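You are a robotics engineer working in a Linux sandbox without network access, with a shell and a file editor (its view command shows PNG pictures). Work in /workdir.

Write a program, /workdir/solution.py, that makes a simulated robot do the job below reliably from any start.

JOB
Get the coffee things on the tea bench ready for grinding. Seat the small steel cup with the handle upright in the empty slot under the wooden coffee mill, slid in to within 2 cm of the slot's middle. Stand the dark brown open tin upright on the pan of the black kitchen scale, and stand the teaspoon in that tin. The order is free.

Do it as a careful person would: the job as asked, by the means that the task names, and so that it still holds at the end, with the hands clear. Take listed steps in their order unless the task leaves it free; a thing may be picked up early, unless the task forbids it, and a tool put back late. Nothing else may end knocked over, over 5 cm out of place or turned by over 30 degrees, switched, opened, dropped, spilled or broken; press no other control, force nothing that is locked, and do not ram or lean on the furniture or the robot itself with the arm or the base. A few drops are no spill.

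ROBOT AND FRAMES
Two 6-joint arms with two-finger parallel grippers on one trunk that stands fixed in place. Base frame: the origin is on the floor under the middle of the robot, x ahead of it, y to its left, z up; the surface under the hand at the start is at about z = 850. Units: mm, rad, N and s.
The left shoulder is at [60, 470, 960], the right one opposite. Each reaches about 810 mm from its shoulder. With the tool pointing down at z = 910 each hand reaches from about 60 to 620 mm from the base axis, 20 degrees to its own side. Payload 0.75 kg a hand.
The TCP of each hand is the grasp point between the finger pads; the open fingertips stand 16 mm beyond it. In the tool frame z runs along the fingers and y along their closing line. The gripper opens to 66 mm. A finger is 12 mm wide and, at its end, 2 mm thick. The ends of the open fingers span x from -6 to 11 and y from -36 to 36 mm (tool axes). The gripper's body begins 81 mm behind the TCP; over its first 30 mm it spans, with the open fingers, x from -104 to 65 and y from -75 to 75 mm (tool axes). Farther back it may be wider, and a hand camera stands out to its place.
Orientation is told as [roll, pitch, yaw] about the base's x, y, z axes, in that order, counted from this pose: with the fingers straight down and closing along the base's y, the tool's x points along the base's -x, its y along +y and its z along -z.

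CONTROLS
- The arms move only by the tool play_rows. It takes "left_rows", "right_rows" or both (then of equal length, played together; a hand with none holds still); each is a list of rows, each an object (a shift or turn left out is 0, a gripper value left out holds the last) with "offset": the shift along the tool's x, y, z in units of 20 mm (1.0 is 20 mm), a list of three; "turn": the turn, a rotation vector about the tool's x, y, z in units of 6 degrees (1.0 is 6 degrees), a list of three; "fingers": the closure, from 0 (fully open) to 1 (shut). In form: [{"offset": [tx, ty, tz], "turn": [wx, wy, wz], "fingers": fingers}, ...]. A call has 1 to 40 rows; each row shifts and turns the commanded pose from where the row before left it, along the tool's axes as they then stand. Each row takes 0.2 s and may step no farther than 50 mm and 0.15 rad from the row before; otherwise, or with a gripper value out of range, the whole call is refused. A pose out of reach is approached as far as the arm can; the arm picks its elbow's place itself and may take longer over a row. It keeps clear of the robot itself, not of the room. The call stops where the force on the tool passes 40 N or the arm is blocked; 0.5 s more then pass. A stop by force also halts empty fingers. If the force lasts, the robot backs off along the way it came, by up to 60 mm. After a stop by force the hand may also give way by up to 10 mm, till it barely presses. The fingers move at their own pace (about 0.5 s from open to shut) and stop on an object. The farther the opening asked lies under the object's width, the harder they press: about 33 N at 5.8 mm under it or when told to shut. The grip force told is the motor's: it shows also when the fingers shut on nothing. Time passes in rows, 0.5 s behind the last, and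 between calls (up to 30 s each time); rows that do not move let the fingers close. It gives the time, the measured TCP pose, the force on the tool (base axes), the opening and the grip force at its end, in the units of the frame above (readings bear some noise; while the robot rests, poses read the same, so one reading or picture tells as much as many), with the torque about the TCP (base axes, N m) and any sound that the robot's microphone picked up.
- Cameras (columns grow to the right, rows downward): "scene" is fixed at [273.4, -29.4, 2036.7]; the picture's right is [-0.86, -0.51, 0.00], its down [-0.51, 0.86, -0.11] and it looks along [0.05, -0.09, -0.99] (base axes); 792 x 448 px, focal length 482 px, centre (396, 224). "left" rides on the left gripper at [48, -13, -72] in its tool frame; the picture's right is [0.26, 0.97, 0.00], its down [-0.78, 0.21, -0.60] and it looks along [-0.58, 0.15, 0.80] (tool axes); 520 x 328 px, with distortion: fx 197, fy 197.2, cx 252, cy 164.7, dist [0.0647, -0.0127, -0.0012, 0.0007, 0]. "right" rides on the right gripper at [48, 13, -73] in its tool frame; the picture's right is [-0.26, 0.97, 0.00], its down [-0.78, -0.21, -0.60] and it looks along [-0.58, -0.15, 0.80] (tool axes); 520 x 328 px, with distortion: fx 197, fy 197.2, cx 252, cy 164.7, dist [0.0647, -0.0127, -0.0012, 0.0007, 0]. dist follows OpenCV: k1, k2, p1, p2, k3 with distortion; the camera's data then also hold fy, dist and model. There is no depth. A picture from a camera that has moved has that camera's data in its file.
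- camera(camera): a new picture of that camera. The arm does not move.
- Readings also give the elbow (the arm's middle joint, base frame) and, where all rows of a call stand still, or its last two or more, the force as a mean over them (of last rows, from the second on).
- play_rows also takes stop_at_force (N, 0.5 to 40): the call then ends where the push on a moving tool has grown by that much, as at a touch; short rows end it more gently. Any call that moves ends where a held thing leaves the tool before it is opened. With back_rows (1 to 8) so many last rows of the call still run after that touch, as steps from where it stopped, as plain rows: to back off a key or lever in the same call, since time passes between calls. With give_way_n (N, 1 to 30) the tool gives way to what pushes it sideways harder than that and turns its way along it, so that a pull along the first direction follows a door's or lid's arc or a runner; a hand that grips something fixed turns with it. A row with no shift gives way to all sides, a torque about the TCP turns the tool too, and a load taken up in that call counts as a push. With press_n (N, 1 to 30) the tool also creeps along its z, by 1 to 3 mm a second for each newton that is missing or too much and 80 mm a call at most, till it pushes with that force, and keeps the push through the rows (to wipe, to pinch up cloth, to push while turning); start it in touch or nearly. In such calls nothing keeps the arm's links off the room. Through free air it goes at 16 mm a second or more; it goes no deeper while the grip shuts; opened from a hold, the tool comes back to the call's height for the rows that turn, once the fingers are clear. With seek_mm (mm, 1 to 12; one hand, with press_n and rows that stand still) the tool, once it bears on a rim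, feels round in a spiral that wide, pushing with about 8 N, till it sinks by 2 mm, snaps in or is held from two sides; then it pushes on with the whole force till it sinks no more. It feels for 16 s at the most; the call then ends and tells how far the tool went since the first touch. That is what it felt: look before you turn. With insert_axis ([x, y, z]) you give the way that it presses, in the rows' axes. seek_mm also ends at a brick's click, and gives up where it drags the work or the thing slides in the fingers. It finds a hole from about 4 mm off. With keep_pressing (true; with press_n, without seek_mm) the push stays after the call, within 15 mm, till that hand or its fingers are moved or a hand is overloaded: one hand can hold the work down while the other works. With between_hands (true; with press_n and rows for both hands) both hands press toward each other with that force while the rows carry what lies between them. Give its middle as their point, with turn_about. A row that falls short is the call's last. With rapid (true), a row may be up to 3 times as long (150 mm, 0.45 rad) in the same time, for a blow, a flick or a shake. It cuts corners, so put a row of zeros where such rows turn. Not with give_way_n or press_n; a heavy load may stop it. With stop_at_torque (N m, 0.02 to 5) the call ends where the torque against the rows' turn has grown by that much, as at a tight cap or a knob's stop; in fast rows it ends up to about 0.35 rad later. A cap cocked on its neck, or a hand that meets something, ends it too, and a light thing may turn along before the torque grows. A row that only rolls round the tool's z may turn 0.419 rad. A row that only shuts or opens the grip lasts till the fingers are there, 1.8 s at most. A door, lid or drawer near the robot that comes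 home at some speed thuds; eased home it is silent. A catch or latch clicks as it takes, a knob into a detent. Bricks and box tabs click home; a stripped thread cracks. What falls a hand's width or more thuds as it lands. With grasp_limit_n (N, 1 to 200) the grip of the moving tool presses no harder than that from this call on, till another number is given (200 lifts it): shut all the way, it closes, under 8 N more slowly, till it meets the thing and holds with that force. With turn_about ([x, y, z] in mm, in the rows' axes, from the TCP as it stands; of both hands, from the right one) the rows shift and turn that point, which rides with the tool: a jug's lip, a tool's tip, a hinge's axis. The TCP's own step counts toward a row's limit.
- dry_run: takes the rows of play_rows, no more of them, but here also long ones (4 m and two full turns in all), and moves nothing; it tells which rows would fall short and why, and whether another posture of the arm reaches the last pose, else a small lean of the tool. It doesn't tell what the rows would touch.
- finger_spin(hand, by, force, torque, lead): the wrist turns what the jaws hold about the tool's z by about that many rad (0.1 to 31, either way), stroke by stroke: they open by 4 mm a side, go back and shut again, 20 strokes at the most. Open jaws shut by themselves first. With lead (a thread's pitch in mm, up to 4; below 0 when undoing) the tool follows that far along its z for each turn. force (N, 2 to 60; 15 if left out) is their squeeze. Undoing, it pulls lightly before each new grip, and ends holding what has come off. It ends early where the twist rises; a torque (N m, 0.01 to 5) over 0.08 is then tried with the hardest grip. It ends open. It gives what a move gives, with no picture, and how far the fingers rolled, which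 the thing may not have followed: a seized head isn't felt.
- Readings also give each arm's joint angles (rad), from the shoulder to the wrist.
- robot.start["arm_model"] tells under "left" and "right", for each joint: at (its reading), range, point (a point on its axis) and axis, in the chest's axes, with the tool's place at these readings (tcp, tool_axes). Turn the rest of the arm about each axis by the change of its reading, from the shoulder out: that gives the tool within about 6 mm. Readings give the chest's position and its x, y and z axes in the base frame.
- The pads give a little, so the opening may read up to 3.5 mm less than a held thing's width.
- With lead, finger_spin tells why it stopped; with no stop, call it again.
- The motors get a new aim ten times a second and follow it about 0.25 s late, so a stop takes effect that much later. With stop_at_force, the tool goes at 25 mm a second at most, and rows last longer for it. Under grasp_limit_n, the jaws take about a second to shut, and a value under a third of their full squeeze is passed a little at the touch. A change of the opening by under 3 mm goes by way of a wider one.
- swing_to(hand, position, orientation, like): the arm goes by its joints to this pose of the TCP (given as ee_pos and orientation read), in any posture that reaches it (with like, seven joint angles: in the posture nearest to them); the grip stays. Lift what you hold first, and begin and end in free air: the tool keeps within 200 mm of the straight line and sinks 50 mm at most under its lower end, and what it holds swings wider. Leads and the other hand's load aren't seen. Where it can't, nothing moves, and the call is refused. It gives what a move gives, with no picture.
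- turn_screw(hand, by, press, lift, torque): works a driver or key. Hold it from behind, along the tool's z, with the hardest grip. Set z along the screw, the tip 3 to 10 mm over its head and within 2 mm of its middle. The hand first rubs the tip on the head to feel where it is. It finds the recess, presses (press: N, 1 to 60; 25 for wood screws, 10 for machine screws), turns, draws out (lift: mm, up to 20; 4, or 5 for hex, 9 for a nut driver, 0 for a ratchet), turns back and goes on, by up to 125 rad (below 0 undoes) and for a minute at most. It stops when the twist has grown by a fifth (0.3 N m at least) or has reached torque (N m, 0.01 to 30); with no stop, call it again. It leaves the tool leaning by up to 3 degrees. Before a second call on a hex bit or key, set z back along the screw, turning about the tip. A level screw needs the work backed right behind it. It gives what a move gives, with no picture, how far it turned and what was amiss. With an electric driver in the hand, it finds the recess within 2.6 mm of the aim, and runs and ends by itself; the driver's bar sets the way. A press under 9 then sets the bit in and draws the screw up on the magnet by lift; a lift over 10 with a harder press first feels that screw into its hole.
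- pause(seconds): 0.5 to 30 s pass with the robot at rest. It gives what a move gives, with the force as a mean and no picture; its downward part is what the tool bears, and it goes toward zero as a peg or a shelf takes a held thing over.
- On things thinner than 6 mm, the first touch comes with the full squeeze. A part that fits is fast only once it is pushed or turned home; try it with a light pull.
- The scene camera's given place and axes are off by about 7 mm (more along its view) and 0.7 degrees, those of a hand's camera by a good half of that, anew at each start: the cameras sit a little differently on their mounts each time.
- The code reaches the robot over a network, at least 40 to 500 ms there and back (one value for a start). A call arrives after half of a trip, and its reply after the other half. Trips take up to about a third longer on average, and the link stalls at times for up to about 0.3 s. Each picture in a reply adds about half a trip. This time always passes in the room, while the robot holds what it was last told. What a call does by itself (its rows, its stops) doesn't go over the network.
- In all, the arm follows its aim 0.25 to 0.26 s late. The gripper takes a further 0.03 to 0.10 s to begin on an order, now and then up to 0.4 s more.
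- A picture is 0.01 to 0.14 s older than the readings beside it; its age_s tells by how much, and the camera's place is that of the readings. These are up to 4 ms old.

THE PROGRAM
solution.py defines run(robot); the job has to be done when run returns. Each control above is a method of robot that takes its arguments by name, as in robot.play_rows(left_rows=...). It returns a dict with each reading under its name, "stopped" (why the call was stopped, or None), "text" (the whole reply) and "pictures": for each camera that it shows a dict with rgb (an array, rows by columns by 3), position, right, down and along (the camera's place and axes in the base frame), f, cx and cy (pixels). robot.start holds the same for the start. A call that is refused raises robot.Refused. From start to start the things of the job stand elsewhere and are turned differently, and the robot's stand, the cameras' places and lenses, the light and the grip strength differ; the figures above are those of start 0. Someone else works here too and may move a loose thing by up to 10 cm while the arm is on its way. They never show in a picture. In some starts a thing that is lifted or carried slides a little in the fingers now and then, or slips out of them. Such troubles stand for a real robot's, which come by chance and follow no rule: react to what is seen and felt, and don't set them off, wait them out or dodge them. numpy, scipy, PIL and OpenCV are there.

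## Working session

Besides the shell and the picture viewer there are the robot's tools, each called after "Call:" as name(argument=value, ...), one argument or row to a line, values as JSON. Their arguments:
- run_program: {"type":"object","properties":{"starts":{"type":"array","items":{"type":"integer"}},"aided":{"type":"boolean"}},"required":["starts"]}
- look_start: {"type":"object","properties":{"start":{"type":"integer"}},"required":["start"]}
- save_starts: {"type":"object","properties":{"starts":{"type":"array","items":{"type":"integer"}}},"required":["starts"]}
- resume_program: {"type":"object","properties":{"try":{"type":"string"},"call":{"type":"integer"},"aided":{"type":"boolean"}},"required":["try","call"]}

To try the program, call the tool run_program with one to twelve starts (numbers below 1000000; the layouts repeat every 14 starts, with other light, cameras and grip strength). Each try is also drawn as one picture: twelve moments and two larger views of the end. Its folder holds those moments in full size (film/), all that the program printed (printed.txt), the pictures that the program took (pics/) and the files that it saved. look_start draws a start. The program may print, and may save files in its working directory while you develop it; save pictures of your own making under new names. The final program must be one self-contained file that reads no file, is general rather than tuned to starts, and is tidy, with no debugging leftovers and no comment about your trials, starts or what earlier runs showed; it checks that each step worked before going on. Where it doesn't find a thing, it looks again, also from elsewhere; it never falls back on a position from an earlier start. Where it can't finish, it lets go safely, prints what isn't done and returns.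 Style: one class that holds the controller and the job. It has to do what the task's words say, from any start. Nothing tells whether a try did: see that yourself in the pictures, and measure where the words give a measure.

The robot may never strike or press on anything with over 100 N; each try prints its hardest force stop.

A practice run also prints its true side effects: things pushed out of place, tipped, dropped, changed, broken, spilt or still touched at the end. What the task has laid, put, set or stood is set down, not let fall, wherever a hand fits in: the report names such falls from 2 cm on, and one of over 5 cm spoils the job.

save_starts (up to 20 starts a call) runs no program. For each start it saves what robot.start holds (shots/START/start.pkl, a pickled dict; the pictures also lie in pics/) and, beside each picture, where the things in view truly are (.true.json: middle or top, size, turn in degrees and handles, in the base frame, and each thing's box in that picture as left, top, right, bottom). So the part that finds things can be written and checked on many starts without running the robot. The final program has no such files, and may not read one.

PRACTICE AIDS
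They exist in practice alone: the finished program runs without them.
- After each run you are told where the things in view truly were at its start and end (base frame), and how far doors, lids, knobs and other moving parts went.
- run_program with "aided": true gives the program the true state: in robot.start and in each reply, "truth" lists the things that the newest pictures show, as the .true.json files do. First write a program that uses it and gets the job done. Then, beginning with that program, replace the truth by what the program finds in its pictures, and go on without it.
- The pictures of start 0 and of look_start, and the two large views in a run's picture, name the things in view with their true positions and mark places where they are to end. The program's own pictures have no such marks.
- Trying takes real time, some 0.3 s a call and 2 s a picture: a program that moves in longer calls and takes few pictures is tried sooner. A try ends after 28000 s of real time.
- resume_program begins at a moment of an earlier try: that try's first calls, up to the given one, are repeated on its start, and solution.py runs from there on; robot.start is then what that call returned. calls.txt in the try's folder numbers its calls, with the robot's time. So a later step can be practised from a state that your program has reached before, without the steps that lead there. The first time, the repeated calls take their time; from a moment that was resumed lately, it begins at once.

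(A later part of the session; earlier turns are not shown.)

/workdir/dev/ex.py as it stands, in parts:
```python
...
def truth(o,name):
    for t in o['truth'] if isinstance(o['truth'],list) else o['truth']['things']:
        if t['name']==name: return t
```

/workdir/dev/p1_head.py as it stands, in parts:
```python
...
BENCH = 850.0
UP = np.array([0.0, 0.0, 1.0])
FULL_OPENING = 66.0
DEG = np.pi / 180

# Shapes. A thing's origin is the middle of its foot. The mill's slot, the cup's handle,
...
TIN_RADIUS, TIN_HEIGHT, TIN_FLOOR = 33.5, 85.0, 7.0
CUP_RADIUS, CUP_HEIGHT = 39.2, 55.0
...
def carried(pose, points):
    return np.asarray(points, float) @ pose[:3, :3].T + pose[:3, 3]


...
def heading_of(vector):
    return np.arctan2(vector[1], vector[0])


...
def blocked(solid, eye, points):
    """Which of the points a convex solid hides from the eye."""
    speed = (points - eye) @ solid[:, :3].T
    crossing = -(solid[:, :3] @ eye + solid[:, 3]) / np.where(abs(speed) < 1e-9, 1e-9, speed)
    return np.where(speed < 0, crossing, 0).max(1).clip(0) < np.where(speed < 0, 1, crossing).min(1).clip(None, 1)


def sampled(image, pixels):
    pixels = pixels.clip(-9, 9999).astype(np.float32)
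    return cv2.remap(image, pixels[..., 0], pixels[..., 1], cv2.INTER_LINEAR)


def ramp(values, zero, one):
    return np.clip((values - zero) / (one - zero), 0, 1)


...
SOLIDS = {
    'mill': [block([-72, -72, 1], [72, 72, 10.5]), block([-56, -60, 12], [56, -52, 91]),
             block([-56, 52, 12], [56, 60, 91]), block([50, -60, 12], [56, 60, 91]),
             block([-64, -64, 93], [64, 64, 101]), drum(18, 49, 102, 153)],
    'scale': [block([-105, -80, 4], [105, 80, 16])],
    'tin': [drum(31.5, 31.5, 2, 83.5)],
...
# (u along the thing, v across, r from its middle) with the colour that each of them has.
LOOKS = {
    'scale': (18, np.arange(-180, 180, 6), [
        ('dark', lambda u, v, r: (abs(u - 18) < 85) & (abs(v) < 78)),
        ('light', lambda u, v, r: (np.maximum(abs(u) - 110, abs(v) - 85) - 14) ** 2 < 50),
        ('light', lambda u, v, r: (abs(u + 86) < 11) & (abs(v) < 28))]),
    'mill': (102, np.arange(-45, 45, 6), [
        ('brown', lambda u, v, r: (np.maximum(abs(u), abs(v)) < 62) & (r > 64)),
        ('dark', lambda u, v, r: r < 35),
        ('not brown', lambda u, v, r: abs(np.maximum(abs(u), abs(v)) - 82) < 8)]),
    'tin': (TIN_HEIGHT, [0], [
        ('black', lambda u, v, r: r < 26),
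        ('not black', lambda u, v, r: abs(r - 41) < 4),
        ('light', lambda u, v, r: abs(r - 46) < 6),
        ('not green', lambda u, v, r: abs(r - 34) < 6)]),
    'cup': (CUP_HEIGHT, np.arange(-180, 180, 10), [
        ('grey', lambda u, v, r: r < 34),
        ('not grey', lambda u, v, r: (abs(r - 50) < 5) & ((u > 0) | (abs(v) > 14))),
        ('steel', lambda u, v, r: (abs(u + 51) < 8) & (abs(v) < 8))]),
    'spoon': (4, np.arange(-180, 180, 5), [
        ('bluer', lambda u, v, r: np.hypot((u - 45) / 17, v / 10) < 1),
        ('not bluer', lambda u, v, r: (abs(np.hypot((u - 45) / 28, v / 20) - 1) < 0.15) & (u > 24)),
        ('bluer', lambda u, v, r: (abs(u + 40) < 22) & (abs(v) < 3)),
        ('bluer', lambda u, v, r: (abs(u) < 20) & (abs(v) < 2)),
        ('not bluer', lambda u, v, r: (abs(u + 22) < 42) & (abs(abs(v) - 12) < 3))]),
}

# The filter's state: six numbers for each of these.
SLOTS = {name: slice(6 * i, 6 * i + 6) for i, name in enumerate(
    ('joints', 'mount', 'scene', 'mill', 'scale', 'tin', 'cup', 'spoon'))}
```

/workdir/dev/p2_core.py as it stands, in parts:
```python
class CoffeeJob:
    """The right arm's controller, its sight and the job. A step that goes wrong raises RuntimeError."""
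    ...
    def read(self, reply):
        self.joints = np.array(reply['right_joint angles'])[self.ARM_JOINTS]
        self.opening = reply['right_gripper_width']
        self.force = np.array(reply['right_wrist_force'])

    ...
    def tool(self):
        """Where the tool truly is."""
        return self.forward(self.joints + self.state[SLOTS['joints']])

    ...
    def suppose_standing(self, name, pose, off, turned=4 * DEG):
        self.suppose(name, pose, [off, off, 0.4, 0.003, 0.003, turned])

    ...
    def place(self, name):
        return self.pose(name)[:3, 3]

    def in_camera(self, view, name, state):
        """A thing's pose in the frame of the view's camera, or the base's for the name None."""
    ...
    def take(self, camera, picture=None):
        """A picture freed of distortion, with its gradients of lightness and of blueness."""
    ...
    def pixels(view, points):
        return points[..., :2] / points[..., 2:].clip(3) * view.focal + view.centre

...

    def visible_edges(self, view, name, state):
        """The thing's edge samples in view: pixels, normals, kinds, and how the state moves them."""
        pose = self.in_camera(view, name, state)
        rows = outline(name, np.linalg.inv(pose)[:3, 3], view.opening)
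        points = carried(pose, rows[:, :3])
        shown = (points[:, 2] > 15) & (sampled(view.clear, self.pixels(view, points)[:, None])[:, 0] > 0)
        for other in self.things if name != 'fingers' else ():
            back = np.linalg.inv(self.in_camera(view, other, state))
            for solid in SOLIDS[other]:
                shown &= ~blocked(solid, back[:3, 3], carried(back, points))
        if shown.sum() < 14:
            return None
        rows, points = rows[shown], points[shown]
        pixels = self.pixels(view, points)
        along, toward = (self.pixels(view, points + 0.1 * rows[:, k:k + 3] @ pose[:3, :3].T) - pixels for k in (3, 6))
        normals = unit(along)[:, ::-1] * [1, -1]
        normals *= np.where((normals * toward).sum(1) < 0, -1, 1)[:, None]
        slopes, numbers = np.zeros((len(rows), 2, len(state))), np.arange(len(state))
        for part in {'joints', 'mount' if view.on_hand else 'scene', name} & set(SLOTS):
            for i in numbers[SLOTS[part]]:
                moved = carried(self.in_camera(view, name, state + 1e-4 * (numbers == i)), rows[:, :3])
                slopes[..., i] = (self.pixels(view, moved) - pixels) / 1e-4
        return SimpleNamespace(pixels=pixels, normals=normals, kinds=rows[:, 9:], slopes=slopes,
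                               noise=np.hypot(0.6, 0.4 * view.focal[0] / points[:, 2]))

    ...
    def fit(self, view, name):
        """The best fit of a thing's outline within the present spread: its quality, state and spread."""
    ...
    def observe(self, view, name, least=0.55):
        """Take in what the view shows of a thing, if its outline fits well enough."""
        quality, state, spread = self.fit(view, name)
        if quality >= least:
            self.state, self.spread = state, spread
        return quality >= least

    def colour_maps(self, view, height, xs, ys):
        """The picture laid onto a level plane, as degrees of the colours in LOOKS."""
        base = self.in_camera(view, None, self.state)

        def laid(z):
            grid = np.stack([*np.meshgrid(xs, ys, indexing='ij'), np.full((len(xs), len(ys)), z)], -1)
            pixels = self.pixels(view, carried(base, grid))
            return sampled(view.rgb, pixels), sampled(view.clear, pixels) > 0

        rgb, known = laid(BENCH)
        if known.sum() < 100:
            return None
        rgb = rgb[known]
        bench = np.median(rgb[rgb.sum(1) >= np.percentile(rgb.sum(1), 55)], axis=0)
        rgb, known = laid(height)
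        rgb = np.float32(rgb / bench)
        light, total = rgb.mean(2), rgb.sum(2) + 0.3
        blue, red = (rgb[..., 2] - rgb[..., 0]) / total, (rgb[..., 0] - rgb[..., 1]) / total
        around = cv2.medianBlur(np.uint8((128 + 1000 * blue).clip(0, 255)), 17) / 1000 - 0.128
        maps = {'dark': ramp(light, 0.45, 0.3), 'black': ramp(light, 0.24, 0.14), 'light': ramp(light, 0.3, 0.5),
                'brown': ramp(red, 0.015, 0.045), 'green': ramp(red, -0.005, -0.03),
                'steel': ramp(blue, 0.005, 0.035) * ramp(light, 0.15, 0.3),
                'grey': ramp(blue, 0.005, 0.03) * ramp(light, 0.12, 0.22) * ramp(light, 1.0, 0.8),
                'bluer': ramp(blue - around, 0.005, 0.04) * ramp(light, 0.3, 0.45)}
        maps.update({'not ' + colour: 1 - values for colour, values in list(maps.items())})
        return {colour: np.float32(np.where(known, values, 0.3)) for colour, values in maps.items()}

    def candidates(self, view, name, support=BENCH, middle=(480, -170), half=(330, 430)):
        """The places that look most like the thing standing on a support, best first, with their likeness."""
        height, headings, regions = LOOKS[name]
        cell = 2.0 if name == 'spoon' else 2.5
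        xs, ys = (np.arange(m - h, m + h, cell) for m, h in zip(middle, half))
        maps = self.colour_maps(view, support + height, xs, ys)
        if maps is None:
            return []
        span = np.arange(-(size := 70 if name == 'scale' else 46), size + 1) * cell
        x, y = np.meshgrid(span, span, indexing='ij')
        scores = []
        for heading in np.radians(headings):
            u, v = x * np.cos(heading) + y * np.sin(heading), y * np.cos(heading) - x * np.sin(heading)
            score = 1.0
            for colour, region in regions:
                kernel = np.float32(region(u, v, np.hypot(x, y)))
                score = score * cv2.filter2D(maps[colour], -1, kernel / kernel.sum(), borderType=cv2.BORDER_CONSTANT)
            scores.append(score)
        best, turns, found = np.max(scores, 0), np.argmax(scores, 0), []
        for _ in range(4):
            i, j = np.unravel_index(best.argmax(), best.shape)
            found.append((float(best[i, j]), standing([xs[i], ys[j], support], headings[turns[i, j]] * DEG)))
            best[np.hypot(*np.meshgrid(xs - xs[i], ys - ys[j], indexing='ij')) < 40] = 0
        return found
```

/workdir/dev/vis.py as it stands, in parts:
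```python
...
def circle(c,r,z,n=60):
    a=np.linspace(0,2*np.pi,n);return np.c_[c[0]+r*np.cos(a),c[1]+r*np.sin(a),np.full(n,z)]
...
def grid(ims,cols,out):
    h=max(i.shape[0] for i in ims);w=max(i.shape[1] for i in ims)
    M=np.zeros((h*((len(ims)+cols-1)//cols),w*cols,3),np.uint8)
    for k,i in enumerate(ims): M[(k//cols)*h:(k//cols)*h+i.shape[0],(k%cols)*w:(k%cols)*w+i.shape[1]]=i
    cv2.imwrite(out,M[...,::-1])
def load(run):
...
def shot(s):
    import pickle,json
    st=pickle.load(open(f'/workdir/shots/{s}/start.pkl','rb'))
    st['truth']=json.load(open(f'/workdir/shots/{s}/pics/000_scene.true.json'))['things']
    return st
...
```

```bash
cd /workdir/dev; cat > lib.py <<'E'
import sys,time,glob,pickle,os
sys.path.insert(0,'/workdir/dev')
_src=''.join(open('/workdir/dev/'+f).read()+'\n' for f in('p1_head.py','p2_core.py','p3_job.py') if os.path.exists('/workdir/dev/'+f))
exec(compile(_src,'sol','exec'))
import vis
from ex import truth
np.set_printoptions(linewidth=200,suppress=True,precision=2)
SH=sorted(int(f.split('/')[3]) for f in glob.glob('/workdir/shots/*/start.pkl'))
def truths(st):
    pan=np.array(truth(st,'kitchen scale pan')['top'])
    return dict(scale=pan-[18,0,18],mill=pan+[-223,390,-18],tin=np.array(truth(st,'ground coffee tin')['centre']),cup=np.add(truth(st,'grounds cup')['centre'],[10,0,0]),spoon=np.array(truth(st,'teaspoon')['centre']))
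def canvas(v,sc=2,gam=0.7):
    return cv2.resize(np.uint8(255*(v.rgb/255)**gam),None,fx=sc,fy=sc,interpolation=cv2.INTER_CUBIC)
def overlay(j,v,name,state,img,sc=2,col=(0,255,0)):
    seen=j.visible_edges(v,name,state)
    if seen is None: return None
    for p in seen.pixels: cv2.circle(img,tuple(np.int32(((p+0.5)*sc-0.5)*16)),16,col,-1,cv2.LINE_AA,4)
    return seen.pixels.mean(0)
E
cat > t4.py <<'E'
from lib import *
ims=[]
for a in sys.argv[1:]:
    s,n=a.split(':');st=vis.shot(int(s));j=CoffeeJob(SimpleNamespace(start=st));v=j.take('scene',st['pictures']['scene']);T=truths(st)
    img=canvas(v,4)
    for k,(sc,p) in enumerate(j.candidates(v,n)):
        j.suppose_standing(n,p,4);q,state,_=j.fit(v,n);overlay(j,v,n,state,img,4,[(0,255,0),(255,0,0),(0,0,255),(255,255,0)][k])
        print(s,n,'like %.2f q %.2f'%(sc,q),p[:2,3]-T[n][:2],np.degrees(heading_of(p[:3,0])).round())
    c=j.pixels(v,carried(j.in_camera(v,None,j.state*0),T[n]))*4
    x,y=np.int32(c);h=190;ims.append(img[max(0,y-h):y+h,max(0,x-h):x+h])
vis.grid(ims,3,'/tmp/a.png')
E
python3 t4.py 0:scale 102:scale 114:scale 8:cup 2:cup 6:cup 8:spoon 104:spoon 115:spoon
```

```text
0 scale like 0.85 q 0.61 [20. 10.] -90.0
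0 scale like 0.78 q 0.99 [-35.  -5.] 0.0
0 scale like 0.66 q 0.97 [ 52.5 -15. ] -180.0
0 scale like 0.60 q 0.33 [-10.   37.5] -48.0
102 scale like 0.85 q 0.59 [25. 45.] -90.0
102 scale like 0.72 q 0.64 [-15.  45.] -90.0
102 scale like 0.65 q 0.59 [25.  5.] 90.0
102 scale like 0.62 q 0.98 [60. 25.] -180.0
114 scale like 0.85 q 0.51 [27.5 12.5] -90.0
114 scale like 0.72 q 0.59 [-20.   12.5] -90.0
114 scale like 0.67 q 0.88 [ 57.5 -15. ] -180.0
114 scale like 0.60 q 0.71 [-202.5  377.5] 0.0
8 cup like 0.74 q 0.50 [   4. -389.] -10.0
8 cup like 0.56 q 0.49 [-118.5 -446.5] 20.0
8 cup like 0.56 q 0.52 [239.  208.5] -150.0
8 cup like 0.53 q 0.36 [-248.5 -429. ] 110.0
2 cup like 0.71 q 0.44 [262.5 339.5] 0.0
2 cup like 0.52 q 0.52 [  60. -138.] -70.0
2 cup like 0.46 q 0.31 [ 187.5 -143. ] -120.0
2 cup like 0.45 q 0.33 [ 307.5 -248. ] 110.0
6 cup like 0.48 q 0.40 [-126.  -385.5] -170.0
6 cup like 0.48 q 0.29 [-281.   149.5] -20.0
6 cup like 0.43 q 0.45 [  91.5 -143. ] 70.0
6 cup like 0.42 q 0.42 [ -86. -388.] -10.0
8 spoon like 0.16 q 0.73 [ -7. 436.] 90.0
8 spoon like 0.04 q 0.52 [ 7. 26.] 65.0
8 spoon like 0.04 q 0.58 [-141.  344.] -95.0
8 spoon like 0.02 q 0.61 [-139.  304.] 95.0
104 spoon like 0.14 q 0.60 [-101.  121.] -90.0
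104 spoon like 0.13 q 0.67 [ 67. 385.] 90.0
104 spoon like 0.10 q 0.46 [-15.  19.] 130.0
104 spoon like 0.05 q 0.66 [-85. 289.] 95.0
115 spoon like 0.16 q 0.61 [4. 1.] -15.0
115 spoon like 0.15 q 0.70 [  2. 455.] 90.0
115 spoon like 0.15 q 0.56 [-168.  301.] -90.0
115 spoon like 0.06 q 0.53 [-166.  261.] 95.0
```

View /tmp/a.png

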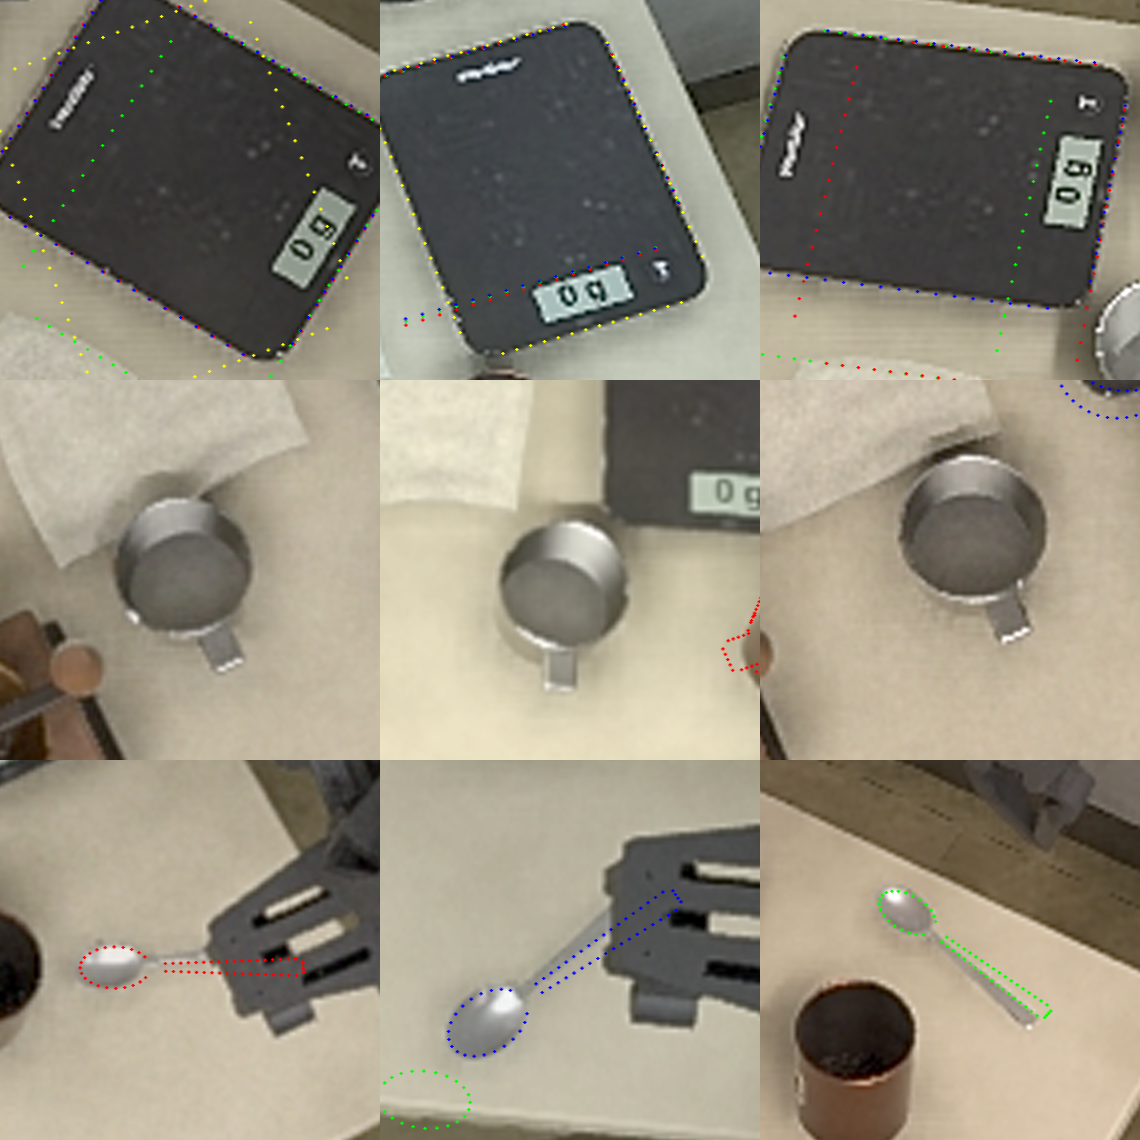

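```bash
cd /workdir/dev; python3 - <<'E'
s=open('p1_head.py').read()
a=s.index("LOOKS = {");b=s.index("# The filter's state")
s=s[:a]+'''LOOKS = {
    'scale': (18, np.arange(-42, 43, 6), [
        ('dark', lambda u, v, r: (abs(u - 18) < 85) & (abs(v) < 78)),
        ('dark', lambda u, v, r: abs(np.maximum(abs(u) - 110, abs(v) - 85) + 7) < 4),
        ('light', lambda u, v, r: abs(np.maximum(abs(u) - 110, abs(v) - 85) - 12) < 6),
        ('light', lambda u, v, r: (abs(u + 86) < 11) & (abs(v) < 28))]),
    'mill': (102, np.arange(-42, 43, 6), [
        ('brown', lambda u, v, r: (np.maximum(abs(u), abs(v)) < 62) & (r > 64)),
        ('dark', lambda u, v, r: r < 35),
        ('not brown', lambda u, v, r: abs(np.maximum(abs(u), abs(v)) - 82) < 8)]),
    'tin': (TIN_HEIGHT, [0], [
        ('black', lambda u, v, r: r < 26),
        ('not black', lambda u, v, r: abs(r - 41) < 4),
        ('light', lambda u, v, r: abs(r - 46) < 6),
        ('not green', lambda u, v, r: abs(r - 34) < 6)]),
    'cup': (CUP_HEIGHT, np.arange(-180, 180, 10), [
        ('grey', lambda u, v, r: r < 22),
        ('grey', lambda u, v, r: abs(r - 29) < 6),
        ('not grey', lambda u, v, r: (abs(r - 47) < 4) & ((u > 0) | (abs(v) > 14))),
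        ('steel', lambda u, v, r: (abs(u + 50) < 7) & (abs(v) < 7)),
        ('not steel', lambda u, v, r: (abs(u + 54) < 10) & (abs(abs(v) - 19) < 4))]),
    'spoon': (4, np.arange(-180, 180, 5), [
        ('bluer', lambda u, v, r: np.hypot((u - 45) / 17, v / 10) < 1),
        ('not bluer', lambda u, v, r: (abs(np.hypot((u - 45) / 28, v / 20) - 1) < 0.15) & (u > 24)),
        ('bluer', lambda u, v, r: (abs(u + 40) < 22) & (abs(v) < 3)),
        ('bluer', lambda u, v, r: (abs(u) < 20) & (abs(v) < 2)),
        ('not bluer', lambda u, v, r: (abs(u + 22) < 42) & (abs(v - 12) < 3)),
        ('not bluer', lambda u, v, r: (abs(u + 22) < 42) & (abs(v + 12) < 3))]),
}

'''+s[b:]
open('p1_head.py','w').write(s)
s=open('p2_core.py').read()
s=s.replace("""                'steel': ramp(blue, 0.005, 0.035) * ramp(light, 0.15, 0.3),
                'grey': ramp(blue, 0.005, 0.03) * ramp(light, 0.12, 0.22) * ramp(light, 1.0, 0.8),
""","""                'steel': ramp(blue, 0.005, 0.035) * ramp(light, 0.15, 0.3),
                'grey': ramp(blue, -0.02, 0.0) * ramp(light, 0.12, 0.22) * ramp(light, 0.85, 0.65),
""")
s=s.replace("""    def colour_maps(self, view, height, xs, ys):""","""    def colour_maps(self, view, height, xs, ys, others):""")
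s=s.replace("""            pixels = self.pixels(view, carried(base, grid))
            return sampled(view.rgb, pixels), sampled(view.clear, pixels) > 0
""","""            points = carried(base, grid)
            pixels = self.pixels(view, points)
            hidden = self.hidden(view, points.reshape(-1, 3), others, self.state).reshape(grid.shape[:2])
            return sampled(view.rgb, pixels), (sampled(view.clear, pixels) > 0) & ~hidden
""")
s=s.replace("""        for other in self.things if name != 'fingers' else ():
            back = np.linalg.inv(self.in_camera(view, other, state))
            for solid in SOLIDS[other]:
                shown &= ~blocked(solid, back[:3, 3], carried(back, points))
""","""        shown &= ~self.hidden(view, points, self.things if name != 'fingers' else (), state)
""")
s=s.replace("""    def visible_edges(self""","""    def hidden(self, view, points, names, state):
        \"\"\"Which of the points, given in the camera's frame, lie behind one of the named things.\"\"\"
        behind = np.zeros(len(points), bool)
        for name in names:
            back = np.linalg.inv(self.in_camera(view, name, state))
            for solid in SOLIDS[name]:
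                behind |= blocked(solid, back[:3, 3], carried(back, points))
        return behind

    def visible_edges(self""")
s=s.replace("maps = self.colour_maps(view, support + height, xs, ys)","maps = self.colour_maps(view, support + height, xs, ys, [n for n in self.things if n != name and support == BENCH])")
open('p2_core.py','w').write(s)
E
cat > t3.py <<'E'
from lib import *
from multiprocessing import Pool
cv2.setNumThreads(1)
names=sys.argv[1].split(',')
def one(s):
    st=vis.shot(s);j=CoffeeJob(SimpleNamespace(start=st));v=j.take('scene',st['pictures']['scene']);T=truths(st)
    base=j.in_camera(v,None,j.state);tool=j.tool()
    P=j.pixels(v,carried(base,np.vstack([carried(tool,[[0,0,-30],[0,0,-250]]),st['right_elbow']])))
    v.clear=v.clear.copy();cv2.polylines(v.clear,[np.int32(P)],False,0,70)
    out={}
    for n in ['scale','mill']+[n for n in names if n not in('scale','mill')]:
        t0=time.time();C=j.candidates(v,n);R=[]
        for sc,p in C:
            j.suppose_standing(n,p,4);q,state,spread=j.fit(v,n);R.append((sc,q,np.linalg.norm(p[:2,3]-T[n][:2])<(45 if n=='scale' else 25),p[0,3],p[1,3],p))
            if n in('scale','mill') and n not in names: break
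        ok=[r for r in R if r[2]];bad=[r for r in R if not r[2]]
        if ok and n!='spoon':
            j.suppose_standing(n,ok[0][5],4);j.observe(v,n,0.5)
        else: del j.things[n]
        out[n]=(s,*(ok[0][:2] if ok else (0,0)),*(max(bad,key=lambda r:r[0]*r[1],default=(0,0,0,0,0))[:5]),time.time()-t0,*((j.place(n)-T[n])[:2] if n in j.things else (0,0)))
    return out
with Pool(2) as p: res=p.map(one,SH)
for n in names:
    r=np.array([o[n] for o in res],float);print(n,'true like',np.percentile(r[:,1],[0,10,50]),'q',np.percentile(r[:,2],[0,10,50]),'false like',np.percentile(r[:,3],[50,90,100]),'q',np.percentile(r[:,4],[50,90,100]),'t',r[:,8].mean().round(1),'err',abs(r[:,9:]).max(0))
    print(r[np.argsort(r[:,1]*r[:,2]-r[:,3]*r[:,4])[:4],:8])
E
export OMP_NUM_THREADS=1 OPENBLAS_NUM_THREADS=1; time python3 t3.py scale,mill,tin,cup,spoon
```

```text
scale true like [0.68 0.78 0.84] q [0.74 0.82 0.96] false like [0.33 0.51 0.53] q [0.8  0.94 0.99] t 0.4 err [20.02 25.84]
[[  13.      0.81    0.9     0.53    0.91    0.    617.5  -330.  ]
 [ 111.      0.84    0.88    0.47    0.89    0.    620.   -322.5 ]
 [ 110.      0.87    0.87    0.49    0.84    0.    617.5  -362.5 ]
 [ 112.      0.85    0.98    0.52    0.94    0.    570.   -320.  ]]
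mill true like [0.39 0.82 0.9 ] q [0.42 0.71 0.79] false like [0.42 0.47 0.94] q [0.43 0.74 0.82] t 0.5 err [18.37 18.42]
[[118.     0.43   0.42   0.94   0.81   0.   442.5   90.  ]
 [102.     0.39   0.52   0.84   0.82   0.   410.   105.  ]
 [111.     0.85   0.73   0.39   0.68   0.   452.5  105.  ]
 [  1.     0.84   0.81   0.37   0.75   0.   467.5  102.5 ]]
tin true like [0.   0.58 0.81] q [0.   0.81 0.87] false like [0.32 0.35 0.85] q [0.32 0.46 0.81] t 0.6 err [15.68 22.19]
[[   2.      0.      0.      0.85    0.81    0.    410.   -352.5 ]
 [ 103.      0.38    0.92    0.29    0.32    0.    692.5  -430.  ]
 [ 107.      0.62    0.8     0.31    0.47    0.    705.     50.  ]
 [   9.      0.54    0.86    0.29    0.29    0.    622.5   197.5 ]]
cup true like [0.   0.39 0.55] q [0.   0.61 0.74] false like [0.28 0.48 0.73] q [0.42 0.51 0.58] t 1.2 err [17.5 22.8]
[[ 110.      0.      0.      0.25    0.37    0.    717.5  -390.  ]
 [ 111.      0.55    0.71    0.73    0.53    0.    412.5  -327.5 ]
 [ 119.      0.53    0.74    0.65    0.53    0.    377.5  -415.  ]
 [   8.      0.4     0.75    0.43    0.51    0.    517.5  -477.5 ]]
spoon true like [0.   0.03 0.32] q [0.   0.37 0.58] false like [0.06 0.11 0.2 ] q [0.52 0.6  0.63] t 4.6 err [0. 0.]
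[[   2.      0.      0.      0.18    0.63    0.    312.   -376.  ]
 [   6.      0.03    0.33    0.2     0.54    0.    358.   -322.  ]
 [ 104.      0.      0.      0.11    0.57    0.    242.   -172.  ]
 [ 113.      0.      0.      0.07    0.51    0.    256.     44.  ]]
real	2m16.243s
user	3m48.176s
sys	0m15.230s
```

```bash
cd /workdir/dev; python3 - <<'E'
s=open('t3.py').read()
s=s.replace("<(45 if n=='scale' else 25)","<(45 if n in('scale','mill') else 22)")
s=s.replace("        else: del j.things[n]\n","        else: del j.things[n]\n        if n=='mill':\n            d=(j.place('mill')-T['mill']+j.place('scale')-T['scale'])/2\n            for k in('tin','cup','spoon'): T[k]=T[k]+d\n")
s=s.replace("    return out\n","    out['hid']=v.clear[tuple(np.int32(j.pixels(v,carried(base,T['spoon'])))[::-1])]==0\n    return out\n")
s=s.replace("for o in res],float)","for o in res if n!='spoon' or not o['hid']],float)").replace("[:4],:8]","[:6],:8]")
open('t3.py','w').write(s)
E
export OMP_NUM_THREADS=1 OPENBLAS_NUM_THREADS=1; time python3 t3.py tin,cup,spoon
```

```text
tin true like [0.38 0.6  0.81] q [0.77 0.82 0.87] false like [0.32 0.35 0.37] q [0.33 0.43 0.57] t 0.5 err [5.31 3.83]
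[[ 103.      0.38    0.92    0.29    0.3     0.    692.5  -430.  ]
 [ 107.      0.61    0.8     0.31    0.57    0.    707.5    50.  ]
 [   9.      0.54    0.86    0.29    0.28    0.    622.5   197.5 ]
 [ 104.      0.6     0.85    0.29    0.3     0.    592.5   207.5 ]
 [ 117.      0.57    0.91    0.28    0.33    0.    612.5   210.  ]
 [ 110.      0.73    0.77    0.37    0.33    0.    607.5    97.5 ]]
cup true like [0.   0.39 0.55] q [0.   0.6  0.75] false like [0.28 0.48 0.73] q [0.43 0.51 0.57] t 1.2 err [7.3 6.7]
[[ 110.      0.      0.      0.23    0.41    0.    725.   -297.5 ]
 [ 111.      0.55    0.72    0.73    0.54    0.    412.5  -327.5 ]
 [ 119.      0.53    0.74    0.65    0.5     0.    377.5  -415.  ]
 [   8.      0.4     0.75    0.43    0.51    0.    517.5  -477.5 ]
 [ 108.      0.37    0.68    0.29    0.57    0.    722.5   130.  ]
 [ 107.      0.39    0.67    0.38    0.43    0.    405.   -520.  ]]
spoon true like [0.   0.11 0.32] q [0.   0.51 0.59] false like [0.06 0.1  0.13] q [0.47 0.59 0.64] t 4.4 err [0. 0.]
[[ 113.      0.      0.      0.07    0.51    0.    256.     44.  ]
 [ 104.      0.1     0.5     0.11    0.57    0.    242.   -174.  ]
 [   8.      0.05    0.67    0.04    0.56    0.    432.   -304.  ]
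 [ 115.      0.13    0.62    0.13    0.55    0.    192.    -88.  ]
 [   1.      0.09    0.71    0.03    0.59    0.    278.    -46.  ]
 [   2.      0.19    0.63    0.09    0.57    0.    194.     -2.  ]]
real	2m5.910s
user	3m27.811s
sys	0m15.786s
```

```bash
cd /workdir/dev; cat > t5.py <<'E'
from lib import *
ims=[]
for a in sys.argv[1:]:
    s,n=a.split(':');st=vis.shot(int(s));j=CoffeeJob(SimpleNamespace(start=st));v=j.take('scene',st['pictures']['scene']);T=truths(st)
    img=canvas(v,2);P=T[n] if n in T else np.r_[eval(n),900]
    c=j.pixels(v,carried(j.in_camera(v,None,j.state*0),P))*2
    x,y=np.int32(c);h=130;im=img[max(0,y-h):y+h,max(0,x-h):x+h].copy();cv2.putText(im,a,(3,14),0,0.45,(255,0,0));ims.append(im)
vis.grid(ims,4,'/tmp/a.png')
E
python3 t5.py 110:cup 111:412,-327 119:377,-415 8:517,-477 113:spoon 1:spoon 115:192,-88 104:242,-174
```

```text
(no output)
```

View /tmp/a.png

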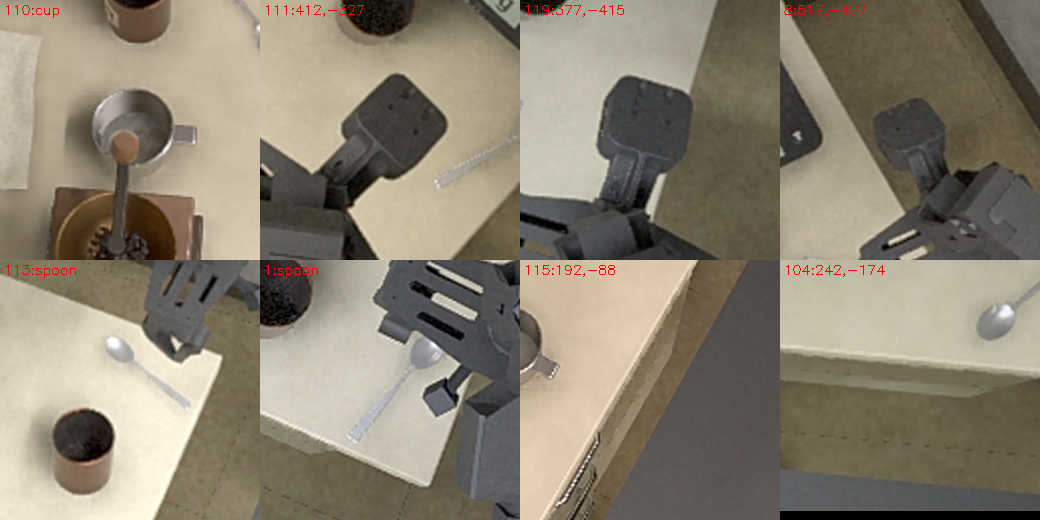

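```bash
cd /workdir/dev; python3 - <<'E'
s=open('p2_core.py').read()
a=s.index("        maps = {'dark'");b=s.index("        maps.update")
s=s[:a]+'''        maps = {'dark': ramp(light, 0.45, 0.3), 'black': ramp(light, 0.24, 0.14), 'light': ramp(light, 0.3, 0.5),
                'brown': ramp(red, 0.015, 0.045), 'green': ramp(red, -0.005, -0.03),
                'steel': ramp(blue, 0.005, 0.035) * ramp(light, 0.15, 0.3),
                'dull': ramp(blue, -0.02, 0.0) * ramp(light, 0.12, 0.22) * ramp(light, 0.85, 0.65),
                'bluer': ramp(blue - around, 0.005, 0.04) * ramp(light, 0.3, 0.45)}
        maps['grey'] = np.maximum(maps['dull'], maps['steel'] * ramp(light, 1.05, 0.9))
        maps['bench'] = (1 - maps['bluer']) * ramp(light, 0.5, 0.7)
'''+s[b:]
open('p2_core.py','w').write(s)
s=open('p1_head.py').read()
s=s.replace("('not bluer', lambda","('bench', lambda")
open('p1_head.py','w').write(s)
E
sed -i 's/False,0,70)/False,0,64);cv2.circle(v.clear,tuple(np.int32(j.pixels(v,carried(base,carried(tool,[-85,0,-100]))))),24,0,-1)/' t3.py
export OMP_NUM_THREADS=1 OPENBLAS_NUM_THREADS=1; time python3 t3.py cup,spoon
cat > t6.py <<'E'
from lib import *
from multiprocessing import Pool
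cv2.setNumThreads(1)
def one(s):
    st=vis.shot(s);j=CoffeeJob(SimpleNamespace(start=st));t0=time.time()
    q=[];orig=j.fit
    def fit(v,n):
        r=orig(v,n);q.append(r[0]);return r
    j.fit=fit
    v=j.take('right',st['pictures']['right']);m1=j.state[SLOTS['mount']].copy();sd=np.sqrt(np.diag(j.spread)[SLOTS['mount']])
    img=canvas(v,1);overlay(j,v,'fingers',j.state,img,1)
    return '%d q %.2f m %s sd %s t %.1f'%(s,q[0],m1[:3],sd[:3],time.time()-t0),img[150:,120:400],q[0]
with Pool(2) as p: res=p.map(one,SH)
res.sort(key=lambda r:r[2])
for r in res[:8]+res[-2:]: print(r[0])
vis.grid([cv2.resize(r[1],None,fx=1.3,fy=1.3) for r in res[:6]],3,'/tmp/a.png')
E
python3 t6.py
```

```text
cup true like [0.32 0.49 0.68] q [0.53 0.65 0.74] false like [0.33 0.5  0.52] q [0.55 0.59 0.61] t 1.4 err [4.56 5.22]
[[ 110.      0.32    0.64    0.29    0.5     0.    775.     75.  ]
 [   2.      0.51    0.75    0.51    0.56    0.    715.    142.5 ]
 [   3.      0.64    0.55    0.44    0.53    0.    730.    137.5 ]
 [ 114.      0.51    0.82    0.47    0.56    0.    737.5   130.  ]
 [   8.      0.48    0.75    0.34    0.59    0.    772.5   142.5 ]
 [ 109.      0.39    0.73    0.28    0.42    0.    557.5  -277.5 ]]
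spoon true like [0.02 0.11 0.28] q [0.48 0.52 0.6 ] false like [0.03 0.07 0.11] q [0.43 0.6  0.71] t 5.6 err [0. 0.]
[[   8.      0.02    0.62    0.      0.34    0.    486.    -86.  ]
 [ 113.      0.06    0.52    0.02    0.4     0.    304.   -396.  ]
 [ 104.      0.06    0.5     0.01    0.37    0.    322.   -318.  ]
 [   1.      0.1     0.68    0.02    0.71    0.    380.   -404.  ]
 [ 115.      0.13    0.62    0.03    0.42    0.    326.   -386.  ]
 [   6.      0.2     0.54    0.02    0.33    0.    332.   -294.  ]]
10 q 0.72 m [-7.28 -1.99  5.55] sd [0.27 0.42 0.53] t 0.1
116 q 0.75 m [  2.95   0.72 -11.13] sd [0.37 0.51 0.54] t 0.1
6 q 0.75 m [ 5.54 -1.73 -0.58] sd [0.34 0.5  0.59] t 0.1
106 q 0.78 m [ 0.71  4.85 -2.79] sd [0.33 0.47 0.59] t 0.1
8 q 0.81 m [-4.66 -2.45 -0.84] sd [0.3  0.45 0.45] t 0.1
109 q 0.83 m [0.69 0.72 1.2 ] sd [0.31 0.46 0.58] t 0.1
3 q 0.84 m [-3.89 -4.94  6.38] sd [0.28 0.44 0.46] t 0.1
13 q 0.84 m [-6.41 -2.53  4.62] sd [0.3  0.43 0.43] t 0.1
11 q 0.96 m [ 4.31 -1.72 -6.17] sd [0.34 0.49 0.49] t 0.1
118 q 0.96 m [0.91 1.14 1.03] sd [0.3  0.45 0.47] t 0.1
real	2m28.403s
user	3m57.832s
sys	0m14.099s
```

View /tmp/a.png

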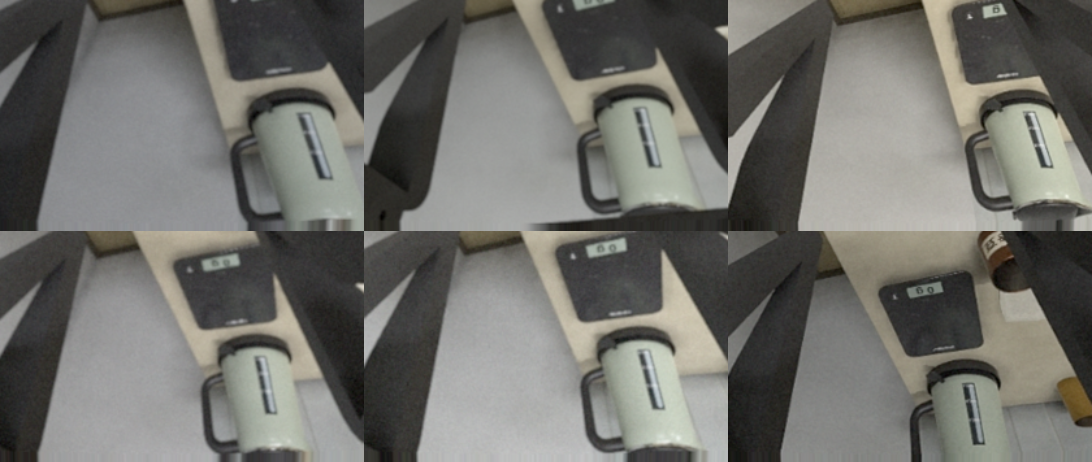

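```bash
cd /workdir/dev; python3 - <<'E'
s=open('p2_core.py').read()
s=s.replace("""        best, turns, found = np.max(scores, 0), np.argmax(scores, 0), []
""","""        best, turns, found = np.max(scores, 0), np.argmax(scores, 0), []
        best[np.hypot(*np.meshgrid(xs - self.shoulder[0], ys - self.shoulder[1], indexing='ij')) > REACH] = 0
""")
open('p2_core.py','w').write(s)
s=open('p1_head.py').read()
s=s.replace("FULL_OPENING = 66.0\n","FULL_OPENING = 66.0\nREACH = 800.0\n")
open('p1_head.py','w').write(s)
E
cat > t7.py <<'E'
from lib import *
s=int(sys.argv[1]);D=vis.load('004_start%d'%s);L=pickle.load(open('/workdir/runs/004_start%d/log.pkl'%s,'rb'))
print(list(D)) if len(sys.argv)>2 else 0
st=vis.shot(s);T=truths(st);j=CoffeeJob(SimpleNamespace(start=L[0]))
j.take('right',L[0]['pictures']['right'])
c=D['park_scene'];j.read(c.state);v=j.take('scene',c.pic)
for n in('scale','mill','tin','cup','spoon'):
    sc,p=j.candidates(v,n)[0];j.suppose_standing(n,p,4);ok=j.observe(v,n,0.45);print(n,round(sc,2),ok,(j.place(n)-T[n])[:2],end='; ')
print();ims=[]
for tag,c in D.items():
    if tag.endswith('_scene') or tag.endswith('_left') or tag=='start' or tag.startswith('f0'): continue
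    j.read(c.state);v=j.take('right',c.pic);img=canvas(v,1);o=tag.ljust(6)
    for n in('scale','mill','tin','cup','spoon'):
        q,state,spread=j.fit(v,n)
        if q>0: o+=' %s %.2f'%(n[:2],q)
        overlay(j,v,n,state,img,1,(0,255,0) if q>0.55 else (255,0,0))
        if q>0.55: j.state,j.spread=state,spread
    tool=j.tool();print(o.ljust(50),'dq',np.degrees(j.state[:6]).round(1),'tin',(j.place('tin')-T['tin'])[:2].round(),'cup',(j.place('cup')-T['cup'])[:2].round())
    cv2.putText(img,tag,(3,14),0,0.5,(255,255,0));ims.append(img)
vis.grid(ims[1::1][:12],3,'/tmp/a.png')
E
python3 t7.py 2 v
```

```text
['start_scene', 'start', 'start_left', 'park', 'x4_scene', 'f0.25', 'f0.50', 'f0.75', 'f1.00', 'f0.00', 'tin1', 'tin2', 'tin3', 'pan1', 'pan2', 'pan3', 'sp1', 'cup1', 'cup2', 'cup3', 'mill0', 'mill1', 'mill2', 'mill3', 'mill4', 'x25_scene']Traceback (most recent call last):
  File "/workdir/dev/t7.py", line 6, in <module>
    c=D['park_scene'];j.read(c.state);v=j.take('scene',c.pic)
      ~^^^^^^^^^^^^^^
KeyError: 'park_scene'
```

View /tmp/a.png

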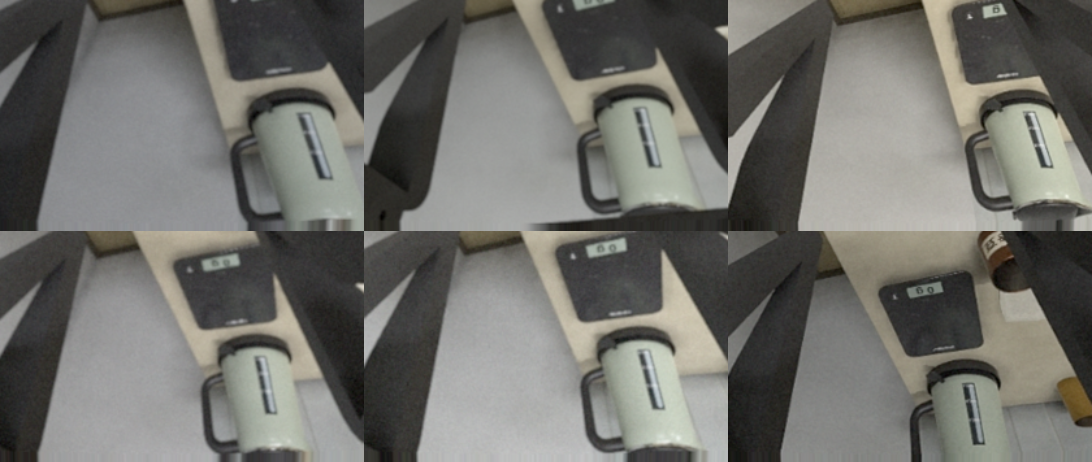

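```bash
cd /workdir/dev; sed -i "s/park_scene/x4_scene/" t7.py; time python3 t7.py 2
```

```text
scale 0.87 True [-19.25   8.48]; mill 0.84 True [-18.39  15.08]; tin 0.85 True [-23.33   6.55]; cup 0.5 True [-16.73   9.49]; spoon 0.17 True [-27.11   6.05]; 
park   ti 0.49 cu 0.66 sp 0.47                     dq [ 0.3 -0.5 -0.4 -0.7 -0.  -2.7] tin [-21.   8.] cup [-16.  10.]
f1.00  ti 0.59 cu 0.66 sp 0.45                     dq [-0.5 -0.6 -0.2  0.2  2.4 -0.6] tin [-20.   8.] cup [-16.  10.]
tin1   sc 0.85 ti 0.29 cu 0.42                     dq [ 1.3 -1.3 -0.5  0.1  1.5 -0.2] tin [-19.   8.] cup [-15.  10.]
tin2   sc 0.85 ti 0.20 cu 0.55                     dq [ 1.2 -2.4  1.1 -0.5  0.7 -1.7] tin [-17.   8.] cup [-14.   9.]
tin3   sc 0.88 ti 0.38 cu 0.59                     dq [ 1.2 -2.5  1.3 -0.5  0.6 -1.8] tin [-17.   8.] cup [-14.  10.]
pan1   sc 0.97                                     dq [ 1.4 -1.8  1.6 -0.1 -0.4 -1.2] tin [-16.   8.] cup [-13.  10.]
pan2   sc 0.98                                     dq [ 1.3 -1.6  1.9 -0.1 -0.2 -1.1] tin [-16.   8.] cup [-13.  10.]
pan3                                               dq [ 1.3 -1.6  1.9 -0.1 -0.2 -1.1] tin [-16.   8.] cup [-13.  10.]
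sp1    sc 0.95 ti 0.65 cu 0.81 sp 0.48             dq [ 2.5 -2.8  2.1 -0.2 -0.7  0.5] tin [-14.   8.] cup [-12.  10.]
cup1   sc 0.94 mi 0.91 ti 0.81 cu 0.77 sp 0.43     dq [ 3.2 -2.3  1.9 -0.3 -1.4  1.1] tin [-13.   9.] cup [-11.  10.]
cup2   sc 0.76 ti 0.83 cu 0.68                     dq [ 3.9 -2.4  2.4 -0.9 -1.1  1.4] tin [-13.   9.] cup [-11.  10.]
cup3   sc 0.88 ti 0.89 cu 0.71                     dq [ 4.4 -1.7  2.3 -0.5 -0.4  0.7] tin [-12.   9.] cup [-10.  10.]
mill0  sc 0.62 mi 0.89 ti 0.87 cu 0.76 sp 0.46     dq [ 4.5 -1.   1.1  0.2 -0.5  0.4] tin [-10.  10.] cup [-9. 11.]
mill1  mi 0.84 ti 0.89 cu 0.95                     dq [ 3.4 -0.1  0.3 -1.3 -1.2  0.8] tin [-8.  9.] cup [-8. 10.]
mill2  mi 0.93 cu 0.78                             dq [ 3.1  0.1 -0.1 -0.7 -0.7  0. ] tin [-7.  9.] cup [-8. 10.]
mill3  mi 0.93 cu 0.85                             dq [ 3.1  0.1 -0.1 -0.8 -0.6  0.1] tin [-7.  9.] cup [-8. 10.]
mill4  sc 0.54 mi 0.95 cu 0.82                     dq [ 3.1  0.1 -0.1 -0.8 -0.6  0.1] tin [-7.  9.] cup [-8. 10.]
real	0m12.232s
user	0m16.396s
sys	0m0.839s
```

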